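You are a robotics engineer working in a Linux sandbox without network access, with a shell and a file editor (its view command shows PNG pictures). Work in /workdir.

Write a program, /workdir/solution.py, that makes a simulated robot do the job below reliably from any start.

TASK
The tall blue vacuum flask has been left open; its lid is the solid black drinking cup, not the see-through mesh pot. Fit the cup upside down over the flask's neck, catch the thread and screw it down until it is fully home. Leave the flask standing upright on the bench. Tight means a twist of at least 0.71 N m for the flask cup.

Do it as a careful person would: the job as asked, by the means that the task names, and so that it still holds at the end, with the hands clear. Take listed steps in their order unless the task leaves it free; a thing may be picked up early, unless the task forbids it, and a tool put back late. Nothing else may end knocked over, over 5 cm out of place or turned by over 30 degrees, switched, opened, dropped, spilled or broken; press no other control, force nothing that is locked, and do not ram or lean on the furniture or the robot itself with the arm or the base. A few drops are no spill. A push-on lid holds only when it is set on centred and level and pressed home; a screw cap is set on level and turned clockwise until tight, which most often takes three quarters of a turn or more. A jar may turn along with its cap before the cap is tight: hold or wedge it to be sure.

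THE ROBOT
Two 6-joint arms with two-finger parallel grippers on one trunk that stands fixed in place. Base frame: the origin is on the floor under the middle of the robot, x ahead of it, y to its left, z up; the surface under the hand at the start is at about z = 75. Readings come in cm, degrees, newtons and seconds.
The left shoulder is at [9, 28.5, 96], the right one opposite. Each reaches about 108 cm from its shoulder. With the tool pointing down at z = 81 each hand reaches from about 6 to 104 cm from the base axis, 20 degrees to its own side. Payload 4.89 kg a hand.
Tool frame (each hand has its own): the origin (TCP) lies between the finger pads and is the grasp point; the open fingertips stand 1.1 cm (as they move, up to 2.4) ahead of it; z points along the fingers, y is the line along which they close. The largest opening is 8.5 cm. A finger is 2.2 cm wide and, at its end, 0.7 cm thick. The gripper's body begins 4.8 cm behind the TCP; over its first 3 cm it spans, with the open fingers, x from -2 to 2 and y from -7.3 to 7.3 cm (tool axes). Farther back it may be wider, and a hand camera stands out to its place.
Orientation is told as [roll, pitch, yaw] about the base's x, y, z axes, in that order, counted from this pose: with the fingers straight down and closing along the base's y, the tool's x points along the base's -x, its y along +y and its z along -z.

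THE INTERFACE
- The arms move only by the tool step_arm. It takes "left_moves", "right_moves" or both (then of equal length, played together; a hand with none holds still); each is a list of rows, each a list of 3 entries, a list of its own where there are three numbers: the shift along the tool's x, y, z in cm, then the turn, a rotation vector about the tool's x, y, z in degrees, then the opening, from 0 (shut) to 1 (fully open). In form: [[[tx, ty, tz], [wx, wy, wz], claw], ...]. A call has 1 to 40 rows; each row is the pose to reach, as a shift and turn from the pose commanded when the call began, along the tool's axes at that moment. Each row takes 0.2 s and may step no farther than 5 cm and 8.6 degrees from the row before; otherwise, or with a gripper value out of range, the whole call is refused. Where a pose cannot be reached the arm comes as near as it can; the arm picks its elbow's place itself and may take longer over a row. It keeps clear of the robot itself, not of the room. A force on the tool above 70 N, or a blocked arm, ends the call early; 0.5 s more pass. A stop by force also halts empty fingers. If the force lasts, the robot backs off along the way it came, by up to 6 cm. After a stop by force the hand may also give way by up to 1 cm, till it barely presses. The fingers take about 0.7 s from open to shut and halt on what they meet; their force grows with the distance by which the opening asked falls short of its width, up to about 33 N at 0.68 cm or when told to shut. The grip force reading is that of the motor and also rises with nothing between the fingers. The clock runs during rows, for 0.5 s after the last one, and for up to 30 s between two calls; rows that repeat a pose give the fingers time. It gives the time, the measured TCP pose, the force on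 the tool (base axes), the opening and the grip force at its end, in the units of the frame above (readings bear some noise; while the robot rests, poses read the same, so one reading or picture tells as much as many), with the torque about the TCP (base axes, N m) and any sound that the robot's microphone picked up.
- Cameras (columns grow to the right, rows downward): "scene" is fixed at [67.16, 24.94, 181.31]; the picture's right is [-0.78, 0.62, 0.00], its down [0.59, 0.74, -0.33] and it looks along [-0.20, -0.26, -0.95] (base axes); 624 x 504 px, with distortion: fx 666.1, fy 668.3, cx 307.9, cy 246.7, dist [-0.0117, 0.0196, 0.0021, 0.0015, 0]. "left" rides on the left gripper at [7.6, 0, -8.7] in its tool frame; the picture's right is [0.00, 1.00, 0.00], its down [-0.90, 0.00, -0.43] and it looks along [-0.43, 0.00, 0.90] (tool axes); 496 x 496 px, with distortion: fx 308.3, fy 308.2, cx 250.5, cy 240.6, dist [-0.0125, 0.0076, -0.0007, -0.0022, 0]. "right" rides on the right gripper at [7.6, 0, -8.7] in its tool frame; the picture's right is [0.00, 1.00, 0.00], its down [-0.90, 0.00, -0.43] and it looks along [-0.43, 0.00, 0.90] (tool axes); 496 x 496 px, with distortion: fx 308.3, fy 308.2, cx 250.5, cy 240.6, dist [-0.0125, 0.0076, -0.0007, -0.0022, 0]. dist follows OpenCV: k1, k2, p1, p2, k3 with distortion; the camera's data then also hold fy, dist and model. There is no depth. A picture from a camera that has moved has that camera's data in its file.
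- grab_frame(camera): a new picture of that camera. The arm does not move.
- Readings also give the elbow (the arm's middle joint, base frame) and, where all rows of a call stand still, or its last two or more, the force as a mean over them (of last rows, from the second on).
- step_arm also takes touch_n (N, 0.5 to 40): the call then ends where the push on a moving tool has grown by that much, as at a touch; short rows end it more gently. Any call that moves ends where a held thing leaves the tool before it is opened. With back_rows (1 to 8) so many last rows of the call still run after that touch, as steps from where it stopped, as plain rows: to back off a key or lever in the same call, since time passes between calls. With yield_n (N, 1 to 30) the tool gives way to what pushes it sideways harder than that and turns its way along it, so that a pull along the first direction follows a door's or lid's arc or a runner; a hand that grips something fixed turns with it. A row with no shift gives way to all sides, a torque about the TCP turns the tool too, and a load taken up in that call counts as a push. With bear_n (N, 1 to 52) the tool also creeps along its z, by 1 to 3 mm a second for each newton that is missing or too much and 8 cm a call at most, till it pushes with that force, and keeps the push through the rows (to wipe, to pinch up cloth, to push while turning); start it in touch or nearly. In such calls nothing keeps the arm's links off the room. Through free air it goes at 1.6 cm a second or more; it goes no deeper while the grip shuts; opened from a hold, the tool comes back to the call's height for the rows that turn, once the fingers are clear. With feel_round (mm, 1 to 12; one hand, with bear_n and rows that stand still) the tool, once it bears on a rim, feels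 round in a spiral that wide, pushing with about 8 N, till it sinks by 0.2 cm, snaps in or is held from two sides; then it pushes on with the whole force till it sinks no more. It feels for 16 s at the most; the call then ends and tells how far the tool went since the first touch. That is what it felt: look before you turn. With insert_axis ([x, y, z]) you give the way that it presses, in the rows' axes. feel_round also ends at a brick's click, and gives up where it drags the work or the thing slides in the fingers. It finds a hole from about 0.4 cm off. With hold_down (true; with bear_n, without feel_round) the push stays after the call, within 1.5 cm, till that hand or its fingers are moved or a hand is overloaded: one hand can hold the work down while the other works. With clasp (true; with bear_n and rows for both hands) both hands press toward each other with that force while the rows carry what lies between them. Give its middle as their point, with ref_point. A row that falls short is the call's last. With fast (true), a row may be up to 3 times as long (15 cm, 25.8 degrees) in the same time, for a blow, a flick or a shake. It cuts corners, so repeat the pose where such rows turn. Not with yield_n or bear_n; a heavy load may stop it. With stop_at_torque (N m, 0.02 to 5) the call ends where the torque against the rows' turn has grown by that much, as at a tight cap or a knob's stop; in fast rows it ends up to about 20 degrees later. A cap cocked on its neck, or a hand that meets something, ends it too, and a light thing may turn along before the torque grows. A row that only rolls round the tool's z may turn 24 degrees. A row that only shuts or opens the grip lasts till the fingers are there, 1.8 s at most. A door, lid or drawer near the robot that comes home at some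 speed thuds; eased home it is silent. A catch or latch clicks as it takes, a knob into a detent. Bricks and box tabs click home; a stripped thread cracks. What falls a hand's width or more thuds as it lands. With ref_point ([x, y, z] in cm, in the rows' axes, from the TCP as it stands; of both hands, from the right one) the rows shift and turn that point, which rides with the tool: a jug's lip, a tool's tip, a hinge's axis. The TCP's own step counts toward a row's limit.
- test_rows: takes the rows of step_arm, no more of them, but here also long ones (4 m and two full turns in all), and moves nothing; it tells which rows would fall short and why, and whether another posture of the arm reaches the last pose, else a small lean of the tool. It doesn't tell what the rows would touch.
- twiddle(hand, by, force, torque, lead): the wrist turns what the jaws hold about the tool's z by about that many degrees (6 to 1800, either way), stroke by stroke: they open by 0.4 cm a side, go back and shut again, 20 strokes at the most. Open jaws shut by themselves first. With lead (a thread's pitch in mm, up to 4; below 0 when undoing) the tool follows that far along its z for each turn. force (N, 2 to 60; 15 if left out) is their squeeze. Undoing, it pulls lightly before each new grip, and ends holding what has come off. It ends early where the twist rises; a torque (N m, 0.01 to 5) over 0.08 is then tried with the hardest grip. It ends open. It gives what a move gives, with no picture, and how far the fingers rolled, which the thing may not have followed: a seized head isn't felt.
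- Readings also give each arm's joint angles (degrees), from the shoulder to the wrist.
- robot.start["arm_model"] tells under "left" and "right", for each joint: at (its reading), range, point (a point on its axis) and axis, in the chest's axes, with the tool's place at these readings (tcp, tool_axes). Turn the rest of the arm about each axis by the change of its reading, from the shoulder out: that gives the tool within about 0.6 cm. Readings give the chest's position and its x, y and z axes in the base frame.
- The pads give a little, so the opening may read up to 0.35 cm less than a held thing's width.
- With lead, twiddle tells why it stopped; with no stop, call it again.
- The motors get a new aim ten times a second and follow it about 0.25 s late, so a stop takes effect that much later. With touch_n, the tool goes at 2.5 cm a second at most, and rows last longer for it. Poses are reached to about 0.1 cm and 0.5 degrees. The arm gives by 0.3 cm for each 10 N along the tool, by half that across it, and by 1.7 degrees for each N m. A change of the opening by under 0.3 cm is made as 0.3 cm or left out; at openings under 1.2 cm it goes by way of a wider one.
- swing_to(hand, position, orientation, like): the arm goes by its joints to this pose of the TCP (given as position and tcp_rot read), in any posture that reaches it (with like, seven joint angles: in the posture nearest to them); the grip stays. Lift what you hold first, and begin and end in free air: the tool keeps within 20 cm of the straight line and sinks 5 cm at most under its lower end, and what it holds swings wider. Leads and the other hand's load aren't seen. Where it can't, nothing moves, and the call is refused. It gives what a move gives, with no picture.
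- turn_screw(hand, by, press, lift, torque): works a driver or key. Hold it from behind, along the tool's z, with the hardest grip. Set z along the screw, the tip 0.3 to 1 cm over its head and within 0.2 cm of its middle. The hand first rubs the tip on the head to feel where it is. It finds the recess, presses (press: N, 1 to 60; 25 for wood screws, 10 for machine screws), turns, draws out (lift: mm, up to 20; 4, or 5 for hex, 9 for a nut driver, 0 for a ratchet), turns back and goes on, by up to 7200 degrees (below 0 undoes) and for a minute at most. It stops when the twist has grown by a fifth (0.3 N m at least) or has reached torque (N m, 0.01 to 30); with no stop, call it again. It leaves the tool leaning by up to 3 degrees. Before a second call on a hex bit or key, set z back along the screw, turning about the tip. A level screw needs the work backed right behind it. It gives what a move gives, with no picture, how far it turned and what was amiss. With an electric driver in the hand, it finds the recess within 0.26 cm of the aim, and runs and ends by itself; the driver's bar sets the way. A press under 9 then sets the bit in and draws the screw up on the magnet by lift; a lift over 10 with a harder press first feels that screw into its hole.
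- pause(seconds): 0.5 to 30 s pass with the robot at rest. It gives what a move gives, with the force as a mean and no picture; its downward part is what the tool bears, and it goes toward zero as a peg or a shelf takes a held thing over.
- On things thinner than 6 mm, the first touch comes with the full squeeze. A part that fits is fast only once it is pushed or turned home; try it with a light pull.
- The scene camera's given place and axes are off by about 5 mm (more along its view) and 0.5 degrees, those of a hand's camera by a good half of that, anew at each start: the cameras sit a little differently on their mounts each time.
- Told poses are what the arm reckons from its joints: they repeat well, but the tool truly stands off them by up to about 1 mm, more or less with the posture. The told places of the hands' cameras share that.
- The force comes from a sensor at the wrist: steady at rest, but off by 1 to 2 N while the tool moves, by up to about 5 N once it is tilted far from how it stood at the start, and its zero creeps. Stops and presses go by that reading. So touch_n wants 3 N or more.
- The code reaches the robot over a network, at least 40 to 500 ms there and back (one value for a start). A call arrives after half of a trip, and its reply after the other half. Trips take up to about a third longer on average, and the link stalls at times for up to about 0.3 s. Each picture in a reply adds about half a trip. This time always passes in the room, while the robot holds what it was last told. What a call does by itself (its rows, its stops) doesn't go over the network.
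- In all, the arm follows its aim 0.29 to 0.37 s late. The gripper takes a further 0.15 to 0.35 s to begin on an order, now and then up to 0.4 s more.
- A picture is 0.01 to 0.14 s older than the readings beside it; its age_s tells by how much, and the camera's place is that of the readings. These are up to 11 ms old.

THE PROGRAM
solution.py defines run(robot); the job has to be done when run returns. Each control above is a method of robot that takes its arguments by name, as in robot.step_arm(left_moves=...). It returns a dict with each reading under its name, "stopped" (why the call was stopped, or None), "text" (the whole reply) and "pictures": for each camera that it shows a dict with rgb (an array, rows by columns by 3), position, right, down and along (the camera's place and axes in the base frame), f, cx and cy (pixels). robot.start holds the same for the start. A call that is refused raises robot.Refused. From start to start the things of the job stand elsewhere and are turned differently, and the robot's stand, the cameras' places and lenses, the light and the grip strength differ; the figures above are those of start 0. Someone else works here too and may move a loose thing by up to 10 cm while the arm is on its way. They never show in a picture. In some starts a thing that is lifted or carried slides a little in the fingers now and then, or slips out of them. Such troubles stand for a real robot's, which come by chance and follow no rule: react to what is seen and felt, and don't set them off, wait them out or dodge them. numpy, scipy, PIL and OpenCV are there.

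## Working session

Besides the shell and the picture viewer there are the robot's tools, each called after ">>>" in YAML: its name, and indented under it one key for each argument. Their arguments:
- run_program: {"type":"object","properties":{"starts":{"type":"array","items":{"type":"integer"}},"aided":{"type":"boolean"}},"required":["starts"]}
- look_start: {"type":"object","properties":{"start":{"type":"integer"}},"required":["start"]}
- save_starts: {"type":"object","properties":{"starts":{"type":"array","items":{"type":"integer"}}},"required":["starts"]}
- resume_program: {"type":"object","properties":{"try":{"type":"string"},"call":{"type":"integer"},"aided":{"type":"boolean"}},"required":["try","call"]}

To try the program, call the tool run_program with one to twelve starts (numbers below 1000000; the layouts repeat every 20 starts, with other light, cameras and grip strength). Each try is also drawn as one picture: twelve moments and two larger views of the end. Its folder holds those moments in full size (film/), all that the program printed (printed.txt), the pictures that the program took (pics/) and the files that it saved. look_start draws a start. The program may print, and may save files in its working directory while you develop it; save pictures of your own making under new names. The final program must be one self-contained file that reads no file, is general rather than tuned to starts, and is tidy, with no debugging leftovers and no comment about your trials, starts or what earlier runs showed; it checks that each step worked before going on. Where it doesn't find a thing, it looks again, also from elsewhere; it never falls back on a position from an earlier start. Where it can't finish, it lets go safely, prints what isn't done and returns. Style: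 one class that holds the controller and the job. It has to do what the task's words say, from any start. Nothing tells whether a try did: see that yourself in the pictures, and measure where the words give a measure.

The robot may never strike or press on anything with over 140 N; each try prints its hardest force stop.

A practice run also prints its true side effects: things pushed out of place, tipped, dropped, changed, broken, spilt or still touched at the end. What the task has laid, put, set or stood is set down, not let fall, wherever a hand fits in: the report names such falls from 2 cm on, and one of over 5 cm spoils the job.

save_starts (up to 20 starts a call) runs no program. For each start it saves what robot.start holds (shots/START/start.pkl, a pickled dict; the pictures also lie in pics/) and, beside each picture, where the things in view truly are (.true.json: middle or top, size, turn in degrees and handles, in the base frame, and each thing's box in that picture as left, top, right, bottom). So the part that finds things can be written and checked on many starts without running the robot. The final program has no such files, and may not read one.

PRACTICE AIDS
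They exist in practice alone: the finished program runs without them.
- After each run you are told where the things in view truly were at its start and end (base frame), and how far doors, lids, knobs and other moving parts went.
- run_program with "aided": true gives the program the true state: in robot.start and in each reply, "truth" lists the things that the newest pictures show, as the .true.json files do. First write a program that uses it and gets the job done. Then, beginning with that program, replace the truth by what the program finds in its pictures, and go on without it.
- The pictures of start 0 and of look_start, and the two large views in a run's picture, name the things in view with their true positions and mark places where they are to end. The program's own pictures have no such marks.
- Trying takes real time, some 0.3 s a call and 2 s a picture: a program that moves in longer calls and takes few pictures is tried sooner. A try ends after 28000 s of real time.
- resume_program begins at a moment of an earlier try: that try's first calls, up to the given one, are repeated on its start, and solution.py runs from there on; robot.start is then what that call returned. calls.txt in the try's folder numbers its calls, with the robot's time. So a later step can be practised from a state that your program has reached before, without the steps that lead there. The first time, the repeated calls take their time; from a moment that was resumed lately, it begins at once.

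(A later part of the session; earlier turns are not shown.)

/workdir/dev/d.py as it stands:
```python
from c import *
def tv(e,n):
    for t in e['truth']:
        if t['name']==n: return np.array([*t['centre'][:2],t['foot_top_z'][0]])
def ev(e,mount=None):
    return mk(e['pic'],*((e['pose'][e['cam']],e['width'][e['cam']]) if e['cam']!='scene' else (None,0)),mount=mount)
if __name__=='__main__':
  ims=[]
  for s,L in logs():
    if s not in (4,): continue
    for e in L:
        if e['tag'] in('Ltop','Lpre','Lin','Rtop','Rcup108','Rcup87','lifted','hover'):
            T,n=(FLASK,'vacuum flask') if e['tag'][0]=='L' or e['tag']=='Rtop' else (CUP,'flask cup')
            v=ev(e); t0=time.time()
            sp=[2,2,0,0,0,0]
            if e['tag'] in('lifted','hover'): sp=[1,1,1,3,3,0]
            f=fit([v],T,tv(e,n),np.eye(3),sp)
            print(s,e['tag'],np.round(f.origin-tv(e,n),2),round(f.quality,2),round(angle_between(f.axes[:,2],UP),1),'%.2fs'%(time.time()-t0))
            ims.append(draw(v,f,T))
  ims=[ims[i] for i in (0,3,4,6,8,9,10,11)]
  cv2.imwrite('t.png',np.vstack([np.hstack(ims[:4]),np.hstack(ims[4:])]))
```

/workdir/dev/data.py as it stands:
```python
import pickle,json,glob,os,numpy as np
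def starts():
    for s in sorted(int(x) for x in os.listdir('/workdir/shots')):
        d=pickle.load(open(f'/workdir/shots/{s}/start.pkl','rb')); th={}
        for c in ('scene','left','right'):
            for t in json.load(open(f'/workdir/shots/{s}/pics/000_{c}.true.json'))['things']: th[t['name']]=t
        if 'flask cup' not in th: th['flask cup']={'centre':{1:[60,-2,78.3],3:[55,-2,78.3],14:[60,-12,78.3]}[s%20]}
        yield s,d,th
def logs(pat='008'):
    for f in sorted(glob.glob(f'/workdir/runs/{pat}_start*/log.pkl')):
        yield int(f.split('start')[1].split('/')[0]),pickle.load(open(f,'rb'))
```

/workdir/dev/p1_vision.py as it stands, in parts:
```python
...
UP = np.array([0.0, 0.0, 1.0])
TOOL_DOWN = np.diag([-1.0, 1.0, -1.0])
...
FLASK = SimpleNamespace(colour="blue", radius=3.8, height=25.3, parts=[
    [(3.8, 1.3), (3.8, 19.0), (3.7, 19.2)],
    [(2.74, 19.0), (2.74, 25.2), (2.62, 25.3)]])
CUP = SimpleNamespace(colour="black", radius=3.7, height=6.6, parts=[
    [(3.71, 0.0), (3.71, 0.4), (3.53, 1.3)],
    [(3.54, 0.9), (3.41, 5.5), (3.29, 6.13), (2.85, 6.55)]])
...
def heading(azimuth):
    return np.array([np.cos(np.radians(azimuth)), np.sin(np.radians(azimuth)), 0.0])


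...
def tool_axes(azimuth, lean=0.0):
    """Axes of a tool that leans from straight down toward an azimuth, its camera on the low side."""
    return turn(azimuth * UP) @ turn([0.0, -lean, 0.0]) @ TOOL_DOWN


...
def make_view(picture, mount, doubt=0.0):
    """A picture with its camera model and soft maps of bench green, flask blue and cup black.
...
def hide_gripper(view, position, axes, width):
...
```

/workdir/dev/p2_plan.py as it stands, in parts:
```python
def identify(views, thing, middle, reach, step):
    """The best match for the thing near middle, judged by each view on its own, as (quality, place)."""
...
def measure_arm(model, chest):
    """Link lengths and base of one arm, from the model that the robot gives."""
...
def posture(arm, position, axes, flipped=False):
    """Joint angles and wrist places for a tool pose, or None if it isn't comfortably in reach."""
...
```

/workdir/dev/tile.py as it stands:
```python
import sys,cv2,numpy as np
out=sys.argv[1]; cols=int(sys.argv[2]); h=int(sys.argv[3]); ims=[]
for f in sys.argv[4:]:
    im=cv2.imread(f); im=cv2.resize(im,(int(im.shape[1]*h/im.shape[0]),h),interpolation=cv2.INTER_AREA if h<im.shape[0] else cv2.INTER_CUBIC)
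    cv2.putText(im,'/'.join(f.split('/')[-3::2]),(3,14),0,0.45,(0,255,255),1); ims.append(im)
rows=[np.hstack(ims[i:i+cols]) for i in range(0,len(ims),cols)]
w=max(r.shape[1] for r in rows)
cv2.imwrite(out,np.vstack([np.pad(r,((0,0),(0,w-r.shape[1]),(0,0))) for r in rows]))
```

```bash
cd /workdir; cat dev/aided.py; cat solution.py; cat dev/e.py; python3 -c "
import sys; sys.path.insert(0,'dev')
from data import *
for s,d,th in starts():
    print(s, [round(x,1) for x in th['vacuum flask']['centre'][:2]], [round(x,1) for x in th['flask cup']['centre'][:2]], d['left_position'], d['right_position'], d['chest position'])
"; python3 dev/tile.py dev/t.png 3 500 shots/0/pics/000_scene.png shots/1/pics/000_scene.png shots/7/pics/000_scene.png shots/3/pics/000_scene.png shots/12/pics/000_scene.png shots/14/pics/000_scene.png
```

```text
import numpy as np, pickle
from scipy.spatial.transform import Rotation as Rot
R0=np.diag([-1.,1.,-1.])
def rz(a): return Rot.from_euler('z',a,degrees=True).as_matrix()
def orient(azim,lean):
    """tool z leans from straight down toward azimuth; the camera is on the far side from the lean (below)."""
    return rz(azim)@Rot.from_euler('y',-lean,degrees=True).as_matrix()@R0
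class B:
    def __init__(s,robot):
        s.r=robot; s.last=robot.start; s.claw={'left':1.,'right':1.}; s.n=0
    def pose(s,h):
        return np.array(s.last[h+'_position'],float), Rot.from_euler('xyz',s.last[h+'_tcp_rot'],degrees=True).as_matrix()@R0
    def rows(s,h,p,R,step=4.,turn=8.,claw=None):
        p0,Ra=s.pose(h)
        if R is None:R=Ra
        d=Ra.T@(np.array(p,float)-p0); w=np.degrees(Rot.from_matrix(Ra.T@R).as_rotvec())
        n=max(1,int(np.ceil(max(np.linalg.norm(d)/step,np.linalg.norm(w)/turn))))
        if claw is not None: s.claw[h]=claw
        return [[(d*k/n).tolist(),(w*k/n).tolist(),s.claw[h]] for k in range(1,n+1)]
    def step(s,**k):
        s.last=s.r.step_arm(**k); 
        s.watch()
        return s.last
    def move(s,h,p,R=None,step=4.,turn=8.,claw=None,**k):
        return s.step(**{h+'_moves':s.rows(h,p,R,step,turn,claw)},**k)
    def show(s,h,tag=''):
        L=s.last
        print(tag,h,'t',L['time_s'],L[h+'_position'],L[h+'_tcp_rot'],'F',L[h+'_force'],'T',L[h+'_ft_torque'],'w',L[h+'_gripper_width'],L[h+'_finger_force'],'q',L[h+'_joint angles'])
    def snap(s,c,name):
        r=s.r.grab_frame(camera=c)
        pickle.dump(r,open(f'{name}.pkl','wb'))
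        return r
    def true(s,name,rep=None):
        for t in (rep or s.r.start)['truth']:
            if t['name']==name: return t
class A(B):
    def __init__(s,r):
        B.__init__(s,r); s.T={}; s.tag=''; s.log=[]; s.watch()
    def watch(s,rep=None):
        rep=rep or s.last
        if rep.get('stopped') and 'as much as was asked' not in rep['stopped']: print(s.tag,'STOP',rep['stopped'][:150])
        for t in rep['truth']:
            if 'size' not in t: continue
            o=s.T.get(t['name']); s.T[t['name']]=t
            if o and np.linalg.norm(np.subtract(o['centre'],t['centre']))>.5 and not (t['name']=='flask cup' and s.claw['right']==0):
                print('MOVED',s.tag,s.last['time_s'],t['name'],o['centre'],t['centre'],t['tilt'],'L',s.last['left_position'],'R',s.last['right_position'])
        if s.claw['right']==0 and 'flask cup' in s.T:
            p,R=s.pose('right'); c=s.T['flask cup']; d=np.round(R.T@(c['centre']-p),1)
            if np.linalg.norm(d-getattr(s,'d',np.array([0,0,.5])))>.25 or c['tilt']>1: print('INHAND',s.tag,d,c['tilt'],c['centre'],s.last['right_gripper_width'])
            s.d=d
    def look(s,c,tag):
        s.tag=tag; r=s.r.grab_frame(camera=c); s.watch(r)
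        s.log.append(dict(tag=tag,cam=c,pic=r['pictures'][c],truth=r['truth'],pose={h:s.pose(h) for h in s.claw},width={h:s.last[h+'_gripper_width'] for h in s.claw}))
    def at(s,n): return np.array(s.T[n]['centre'])
def run(robot):
    b=A(robot)
    try: job(b)
    finally: pickle.dump(b.log,open('log.pkl','wb'))
def job(b):
    F='vacuum flask';C='flask cup'
    b.look('scene','s0')
    p,_=b.pose('right'); b.move('right',[45,-25,118]); b.look('right','r0')
    for y in (40,-30,-100):
        f=b.at(F); b.move('left',[f[0],f[1],109],orient(y,0)); b.look('left','Ltop')
    az=-100; u=np.array([np.cos(np.radians(az)),np.sin(np.radians(az)),0])
    G=lambda: np.array([*b.at(F)[:2],90.])-0.4*u
    b.move('left',G()-u*12+[0,0,19],orient(az,80)); b.look('left','Lhigh')
    b.move('left',G()-u*10,orient(az,80),step=3); b.look('left','Lpre')
    b.move('left',G()-u*6,orient(az,80),step=1); b.look('left','Lnear')
    b.move('left',G(),orient(az,80),step=1); b.look('left','Lin')
    b.move('left',G(),orient(az,80),claw=0); b.look('left','Lheld'); print('lw',b.last['left_gripper_width'],b.last['left_finger_force'])
    f=b.at(F); v=f[:2]-[6,-42]; ex=np.linalg.norm(v)-82
    if ex>0:
        p,R=b.pose('left'); b.move('left',p+[0,0,.8],step=.4); q=p-ex*np.r_[v/np.linalg.norm(v),0]
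        b.move('left',q+[0,0,.8],step=1.5); b.move('left',q-[0,0,.3],step=.2,touch_n=5); b.show('left'); print(b.T[F])
    for y in (100,20,-60):
        f=b.at(F); b.move('right',[f[0],f[1],108],orient(y,0)); b.look('right','Rtop')
    b.look('scene','s1')
    if C not in b.T: print('no cup'); return
    c0=b.at(C); b.move('right',[c0[0],c0[1],108],orient(0,0)); b.look('right','Rcup')
    c=b.at(C); f=b.at(F)
    obs=[(f,3.8)]+[(np.array([c0[0]+x,c0[1]-9,0]),0) for x in range(-3,18)]
    def clear(y):
        R=orient(y,0); pts=[c+R@np.array(q) for q in [(1.5,7.3,0),(-1.5,7.3,0),(1.5,-7.3,0),(-1.5,-7.3,0),(10.6,1.5,0),(10.6,-1.5,0),(-5,2,0),(-5,-2,0)]]
        return min(np.linalg.norm((q-o)[:2])-r for q in pts for o,r in obs)
    y=max(range(-90,91,10),key=clear); print('yaw',y,round(clear(y),1))
    for z in (108,95,87):
        c=b.at(C); b.move('right',[c[0],c[1],z],orient(y,0)); b.look('right','Rcup%d'%z)
    c=b.at(C); b.move('right',[c[0],c[1],78.8],orient(y,0),step=2)
    b.move('right',[c[0],c[1],78.8],orient(y,0),claw=0); b.look('right','grip')
    def lost():
        if b.last['right_gripper_width']<6.5 or b.last['stopped']:
            print('LOST',b.last['time_s'],b.last['right_position'],b.last['right_gripper_width'],b.last['text'][-250:]); b.r.pause(seconds=3); b.look('right','lost'); b.look('scene','lost'); print(b.T[C]); return True
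    b.move('right',[c[0],c[1],106],orient(y,0),step=3); b.look('right','lifted')
    if lost(): return
    b.move('right',[f[0],f[1],105.3],orient(120,0),step=3); b.look('right','hover')
    if lost(): return
    b.move('right',np.r_[f[:2]+(b.pose('right')[0]-b.at(C))[:2],105],orient(120,0),step=3)
    p,_=b.pose('right'); b.move('right',[p[0],p[1],98],step=.5,touch_n=5); b.look('right','down'); print('z',b.last['right_position'])
import numpy as np, pickle
from scipy.spatial.transform import Rotation as Rot
R0=np.diag([-1.,1.,-1.])
def rz(a): return Rot.from_euler('z',a,degrees=True).as_matrix()
def orient(azim,lean):
    """tool z leans from straight down toward azimuth; the camera is on the far side from the lean (below)."""
    return rz(azim)@Rot.from_euler('y',-lean,degrees=True).as_matrix()@R0
class B:
    def __init__(s,robot):
        s.r=robot; s.last=robot.start; s.claw={'left':1.,'right':1.}; s.n=0
    def pose(s,h):
        return np.array(s.last[h+'_position'],float), Rot.from_euler('xyz',s.last[h+'_tcp_rot'],degrees=True).as_matrix()@R0
    def rows(s,h,p,R,step=4.,turn=8.,claw=None):
        p0,Ra=s.pose(h)
        if R is None:R=Ra
        d=Ra.T@(np.array(p,float)-p0); w=np.degrees(Rot.from_matrix(Ra.T@R).as_rotvec())
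        n=max(1,int(np.ceil(max(np.linalg.norm(d)/step,np.linalg.norm(w)/turn))))
        if claw is not None: s.claw[h]=claw
        return [[(d*k/n).tolist(),(w*k/n).tolist(),s.claw[h]] for k in range(1,n+1)]
    def step(s,**k):
        s.last=s.r.step_arm(**k); 
        
        return s.last
    def move(s,h,p,R=None,step=4.,turn=8.,claw=None,**k):
        return s.step(**{h+'_moves':s.rows(h,p,R,step,turn,claw)},**k)
    def show(s,h,tag=''):
        L=s.last
        print(tag,h,'t',L['time_s'],L[h+'_position'],L[h+'_tcp_rot'],'F',L[h+'_force'],'T',L[h+'_ft_torque'],'w',L[h+'_gripper_width'],L[h+'_finger_force'],'q',L[h+'_joint angles'])
    def snap(s,c,name):
        r=s.r.grab_frame(camera=c)
        pickle.dump(r,open(f'{name}.pkl','wb'))
        return r
    def true(s,name,rep=None):
        for t in (rep or s.r.start)['truth']:
            if t['name']==name: return t
def run(robot):
    b=B(robot); b.claw={'left':0.,'right':0.}; b.last=robot.pause(seconds=.5)
    def tr(tag=''):
        L=b.last
        print(tag,L['right_position'][2],L['right_tcp_rot'][2],L['right_force'][2],'T',L['right_ft_torque'][2],L['left_ft_torque'][2],[(t['yaw']) for t in b.last['truth'] if 'flask' in t['name']],'S' if L['stopped'] else '')
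    b.step(right_moves=[[[0,0,0],[0,0,0],1]])
    b.step(right_moves=[[[0,0,0],[0,0,-20*i],1] for i in range(1,11)]); b.move('right',[57.4,12.9,98.7],claw=1)
    b.step(right_moves=[[[0,0,0],[0,0,0],0]]); tr()
    b.step(right_moves=[[[0,0,0],[0,0,4*i],0] for i in range(1,40)],bear_n=5,stop_at_torque=.25); tr()
    for k in range(9):
        b.step(right_moves=[[[0,0,0],[0,0,1*i],0] for i in (1,2,3,3,3)]); tr()
    for F in (15,35):
      for k in range(5):
        b.step(right_moves=[[[0,0,0],[0,0,1*i],0] for i in (0,0,0,1,2,3,3,3)],bear_n=F); tr(F)
from d import *
import collections,sys
res=collections.defaultdict(list)
for s,L in logs(sys.argv[1] if len(sys.argv)>1 else '008'):
    if s==7: continue
    out=f'{s:2d}'
    for cam,top in (('left','Ltop'),('right','Rtop')):
        E=[e for e in L if e['tag']==top]; n='vacuum flask'
        F=[fit([ev(e)],FLASK,tv(e,n),np.eye(3),[2,2,0,0,0,0]) for e in E]
        m=fit_mount(F); out+=f' {cam} {np.round(m.origin-tv(E[0],n),2)[:2]} q{m.quality:.2f}'
        items=[]
        for e in L:
            if e['cam']!=cam or e['tag'] in('r0','Lheld','down','Lhigh'): continue
            T,n=(FLASK,'vacuum flask') if e['tag'][0]=='L' or e['tag']=='Rtop' else (CUP,'flask cup')
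            if tv(e,n) is None: continue
            hand=e['tag'] in('lifted','hover')
            f=fit([ev(e,m.mount)],T,tv(e,n),np.eye(3),[.5,.5,.5,2,2,0] if hand else [2,2,0,0,0,0])
            d=(f.origin-tv(e,n))@e['pose'][cam][1]
            res['err',e['tag']].append([*d,angle_between(f.axes[:,2],UP),f.quality])
            items.append((e['tag'],T,f,tv(e,n)))
        ch=solve(lambda c:np.concatenate([misses(f.edges[0],t+c[6:9] if T is FLASK else t+c[9:12],np.eye(3),m.mount+c[:6]) for g,T,f,t in items if g not in('lifted','hover')]),[.2,.2,.5,.2,.2,.2]+[.05,.05,.03]*2)
        out+=' dm'+str(np.round(ch[:6],2))
        for g,T,f,t in items:
            if g in('lifted','hover'): continue
            ed=f.edges[0]; o=t+(ch[6:9] if T is FLASK else ch[9:12]); r=-misses(ed,o,np.eye(3),m.mount+ch[:6])*((o+ed.local-ed.view.position)@ed.view.axes[2])/ed.view.focal[0]
            for z,x in zip(ed.local[:,2],r):
                bins=[0,1.25,5,15,18.55,18.7,18.99,25.1,25.2,26] if T is FLASK else [0,.01,.5,1.5,3,4.5,5.45,5.6,6.2,7]
                res['prof',T.colour,'side' if g in('Lpre','Lnear','Lin') else 'hand' if g=='grip' else 'top',bins[np.searchsorted(bins,z,'right')-1]].append(x)
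    print(out)
np.set_printoptions(suppress=True,precision=2)
for k in sorted(res):
    a=np.array(res[k])
    if k[0]=='err': print(k[1],a.mean(0),a.std(0),'minq',round(a[:,4].min(),2))
    elif len(a)>15: print(k[1:],len(a),round(np.median(a),3),end='; ')
0 [65.0, 14.8] [60.0, -7.0] [56.0, 39.5, 120.88] [52.4, -19.87, 120.69] [0.0, -0.01, 96.0]
1 [65.1, 18.0] [60, -2] [45.41, 32.84, 117.71] [38.35, -6.3, 121.78] [-0.0, -0.01, 95.99]
2 [57.4, 12.9] [55.0, -7.0] [49.53, 26.3, 118.62] [46.43, -9.46, 117.45] [-0.01, 0.01, 96.0]
3 [63.2, 14.4] [55, -2] [45.57, 32.65, 120.6] [38.02, -7.54, 122.67] [-0.01, 0.0, 96.01]
4 [60.2, 7.6] [60.0, -7.0] [49.55, 26.16, 114.66] [51.44, -22.24, 118.44] [-0.0, -0.01, 96.01]
5 [57.3, 12.0] [55.0, -7.0] [50.88, 23.57, 121.69] [46.52, -9.57, 119.11] [0.01, -0.0, 96.0]
6 [54.4, 15.5] [50.0, -7.0] [45.8, 32.29, 122.01] [54.59, -12.65, 115.44] [0.01, 0.0, 96.03]
7 [77.4, 18.7] [60.0, -7.0] [49.17, 26.99, 122.24] [45.95, -11.76, 117.9] [0.0, 0.02, 96.02]
8 [58.6, 20.2] [55.0, -2.0] [44.84, 33.62, 118.57] [47.12, -5.56, 116.29] [-0.0, 0.0, 96.0]
9 [54.4, 4.8] [55.0, -7.0] [62.84, 29.83, 114.19] [53.61, -16.3, 114.58] [-0.01, -0.01, 95.99]
10 [60.5, 14.9] [55.0, -7.0] [50.14, 25.1, 115.17] [52.24, -20.28, 120.06] [-0.02, -0.02, 95.99]
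11 [50.2, 11.2] [50.0, -7.0] [49.11, 27.07, 117.32] [53.99, -14.89, 113.77] [-0.01, 0.01, 96.01]
12 [48.0, 6.4] [50.0, -12.0] [52.25, 20.33, 117.93] [52.79, -18.77, 115.9] [-0.01, 0.02, 96.01]
13 [53.0, 4.1] [50.0, -7.0] [44.79, 15.54, 122.37] [57.28, -23.21, 116.24] [-0.0, 0.01, 96.0]
14 [62.3, -0.6] [60, -12] [53.46, 16.88, 118.16] [44.23, -17.24, 124.4] [0.02, -0.01, 96.0]
15 [56.1, 18.9] [50.0, -2.0] [46.61, 31.18, 116.63] [54.16, -14.45, 115.95] [-0.01, 0.01, 96.02]
16 [55.1, 5.8] [50.0, -7.0] [50.44, 24.5, 116.09] [45.09, -14.71, 122.05] [-0.0, 0.01, 96.01]
17 [68.5, 0.4] [60.0, -12.0] [54.1, 14.68, 114.82] [55.52, -30.49, 113.65] [-0.01, -0.01, 96.0]
18 [57.6, 14.3] [50.0, -7.0] [56.85, 35.28, 119.04] [52.42, -19.72, 118.13] [-0.0, -0.0, 96.0]
19 [56.0, 16.3] [55.0, -2.0] [63.74, 38.84, 113.44] [53.38, -16.96, 114.55] [0.01, 0.01, 95.99]
```

View /workdir/dev/t.png

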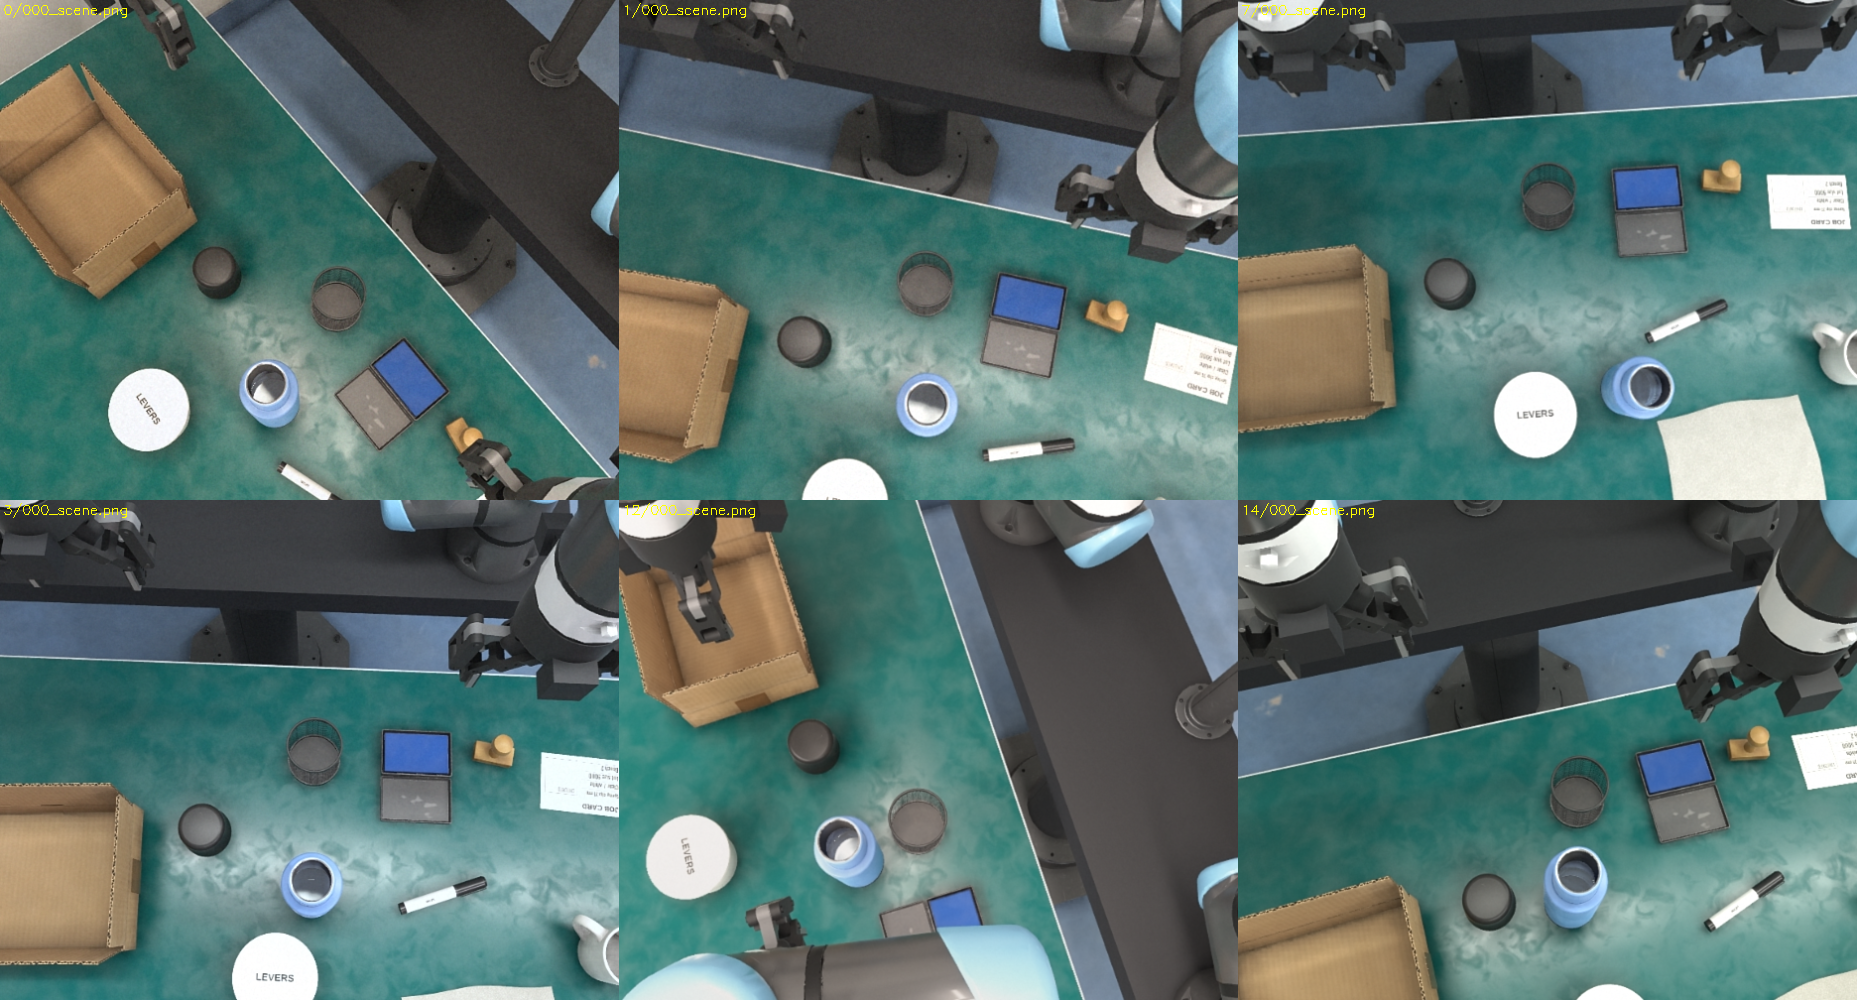

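```bash
cd /workdir/dev; cat p1_vision.py p2_plan.py > core.py; cat > h.py <<'E'
from core import *; from data import *; import time
def hold_path(flask, az):
    g=flask+UP*15.5-0.4*heading(az)
    return [g-12*heading(az)+UP*22, g-9*heading(az)+UP*5, g-6*heading(az)+UP*1.5, g]
for s,d,th in starts():
    t=time.time()
    V=[]
    for k,p in d['pictures'].items():
        v=make_view(p,np.zeros(6),1. if k=='scene' else .5); V.append(v)
        if k!='scene': hide_gripper(v,np.array(d[k+'_position']),TOOL_DOWN,8.5)
    o=f'{s:2d}'
    for T,n in ((FLASK,'vacuum flask'),(CUP,'flask cup')):
        q,p=identify(V,T,(65,0),45,1.)
        o+=' q%.2f e%.1f'%(q,np.linalg.norm((p-th[n]['centre'])[:2]))
    o+=' %.1fs'%(time.time()-t)
    f=np.array([*th['vacuum flask']['centre'][:2],75.])
    arms={h:measure_arm(d['arm_model'][h],np.array(d['chest position'])) for h in('left','right')}
    for h in arms:
        zs=[z for z in (105,106,107,108,110) if posture(arms[h],f+UP*(z-75),TOOL_DOWN)]
        o+=f' | {h} z{max(zs) if zs else None}'
        for fl in (False,True):
            ok=[]
            for az in range(-180,180,5):
                P=[posture(arms[h],p,tool_axes(az,80),fl) for p in hold_path(f,az)]
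                if all(P) and P[-1].knuckle[2]>P[-1].wrist[2]-1: ok.append(az)
            seg=np.split(ok,np.where(np.diff(ok)>5)[0]+1) if ok else []
            o+=(' F' if fl else ' N')+','.join(f'{a[0]}..{a[-1]}' for a in seg)
    print(o)
print(arms)
E
python3 h.py
```

```text
 0 q0.87 e1.2 q0.90 e1.5 1.2s | left z110 N-120..-80,65..75 F-65..-40,15..35 | right z110 N110..115 F-15..5,65..90
 1 q0.86 e0.7 q0.90 e0.6 1.4s | left z110 N-120..-75,70..80 F-60..-35,20..35 | right z106 N110..115 F-10..5,65..90
 2 q0.76 e0.2 q0.93 e0.2 1.3s | left z110 N-130..-80,60..80 F-60..-40,10..25 | right z110 N110..130 F-15..5,65..90
 3 q0.86 e0.1 q0.96 e0.5 1.2s | left z110 N-125..-80,65..75 F-60..-40,15..35 | right z110 N110..120 F-15..5,65..90
 4 q0.73 e0.5 q0.89 e0.5 1.2s | left z110 N-130..-90,60..65 F-80..-80,-70..-45,5..25 | right z110 N105..125 F-20..0,60..85
 5 q0.71 e1.0 q0.96 e1.0 1.3s | left z110 N-130..-85,60..75 F-60..-45,10..25 | right z110 N110..130 F-15..5,65..90
 6 q0.78 e0.4 q0.96 e0.0 1.0s | left z110 N-125..-75,60..85 F-55..-40,10..25 | right z110 N110..130 F-10..10,70..95
 7 q0.71 e0.3 q0.89 e0.4 1.0s | left z110 N-100..-80 F-70..-70,-60..-35,20..45 | right zNone N F-5..0,65..80
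 8 q0.74 e0.3 q0.94 e0.9 1.1s | left z110 N-120..-75,70..90 F-65..-65,-50..-35,15..35 | right z110 N115..125 F-10..10,70..95
 9 q0.87 e0.4 q0.81 e0.9 0.8s | left z110 N-140..-90,55..65 F-70..-50,0..20 | right z110 N-50..-50,100..135 F-15..5,60..85
10 q0.90 e0.6 q0.80 e0.1 0.9s | left z110 N-130..-80,65..80 F-60..-40,15..30 | right z110 N110..125 F-15..5,65..90
11 q0.89 e1.1 q0.83 e1.1 1.2s | left z110 N-130..-80,55..85 F-70..-70,-55..-45,5..20 | right z110 N-40..-40,110..140 F-10..10,65..90,100..100
12 q0.78 e0.2 q0.77 e0.7 1.1s | left z110 N-140..-90,50..75 F-80..-80,-65..-50,0..15 | right z110 N-50..-40,105..145 F-10..10,65..85
13 q0.81 e0.5 q0.90 e1.1 0.8s | left z110 N-140..-90,50..65 F-70..-50,0..20 | right z110 N-50..-45,100..140 F-15..5,60..85
14 q0.80 e0.7 q0.94 e0.4 1.2s | left z110 N-125..-95,55..55 F-80..-55,5..25 | right z110 N-55..-55,95..125 F-25..-5,55..80
15 q0.73 e0.7 q0.88 e1.0 0.8s | left z110 N-120..-75,65..90 F-65..-65,-50..-35,15..30 | right z110 N115..125 F-10..10,70..95
16 q0.81 e1.0 q0.96 e0.9 0.9s | left z110 N-140..-90,55..70 F-70..-50,5..20 | right z110 N-50..-50,100..135 F-15..5,60..85
17 q0.83 e0.3 q0.74 e0.2 0.7s | left z110 N-115..-95 F-80..-55,5..30 | right z110 N95..115 F-30..-5,55..80
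18 q0.87 e0.6 q0.81 e0.7 0.6s | left z110 N-130..-80,60..80 F-70..-70,-60..-40,10..30 | right z110 N110..125 F-15..5,65..90,100..100
19 q0.82 e0.2 q0.87 e1.2 0.7s | left z110 N-125..-75,65..85 F-55..-40,10..30 | right z110 N110..130 F-15..10,70..95
{'left': namespace(side=np.float64(1.0), base=array([ 6.01, 42.01, 95.99]), range=array([[-170.,  170.],
       [ -95.,  112.],
       [   0.,    0.],
       [   2.,  164.],
       [ -66.,  273.],
       [-170.,  170.],
       [-175.,  175.]]), upper=np.float64(42.494954376998436), fore=np.float64(39.202543073294564), link=np.float64(10.000813265987128), offset=np.float64(-13.402767999999995), tool=np.float64(24.203027094302236)), 'right': namespace(side=np.float64(-1.0), base=array([  6.01, -41.99,  95.99]), range=array([[-170.,  170.],
       [ -95.,  112.],
       [   0.,    0.],
       [   2.,  164.],
       [ -66.,  273.],
       [-170.,  170.],
       [-175.,  175.]]), upper=np.float64(42.49408498492532), fore=np.float64(39.19851842676788), link=np.float64(9.999722281465766), offset=np.float64(13.402518000000002), tool=np.float64(24.204000986900994))}
```

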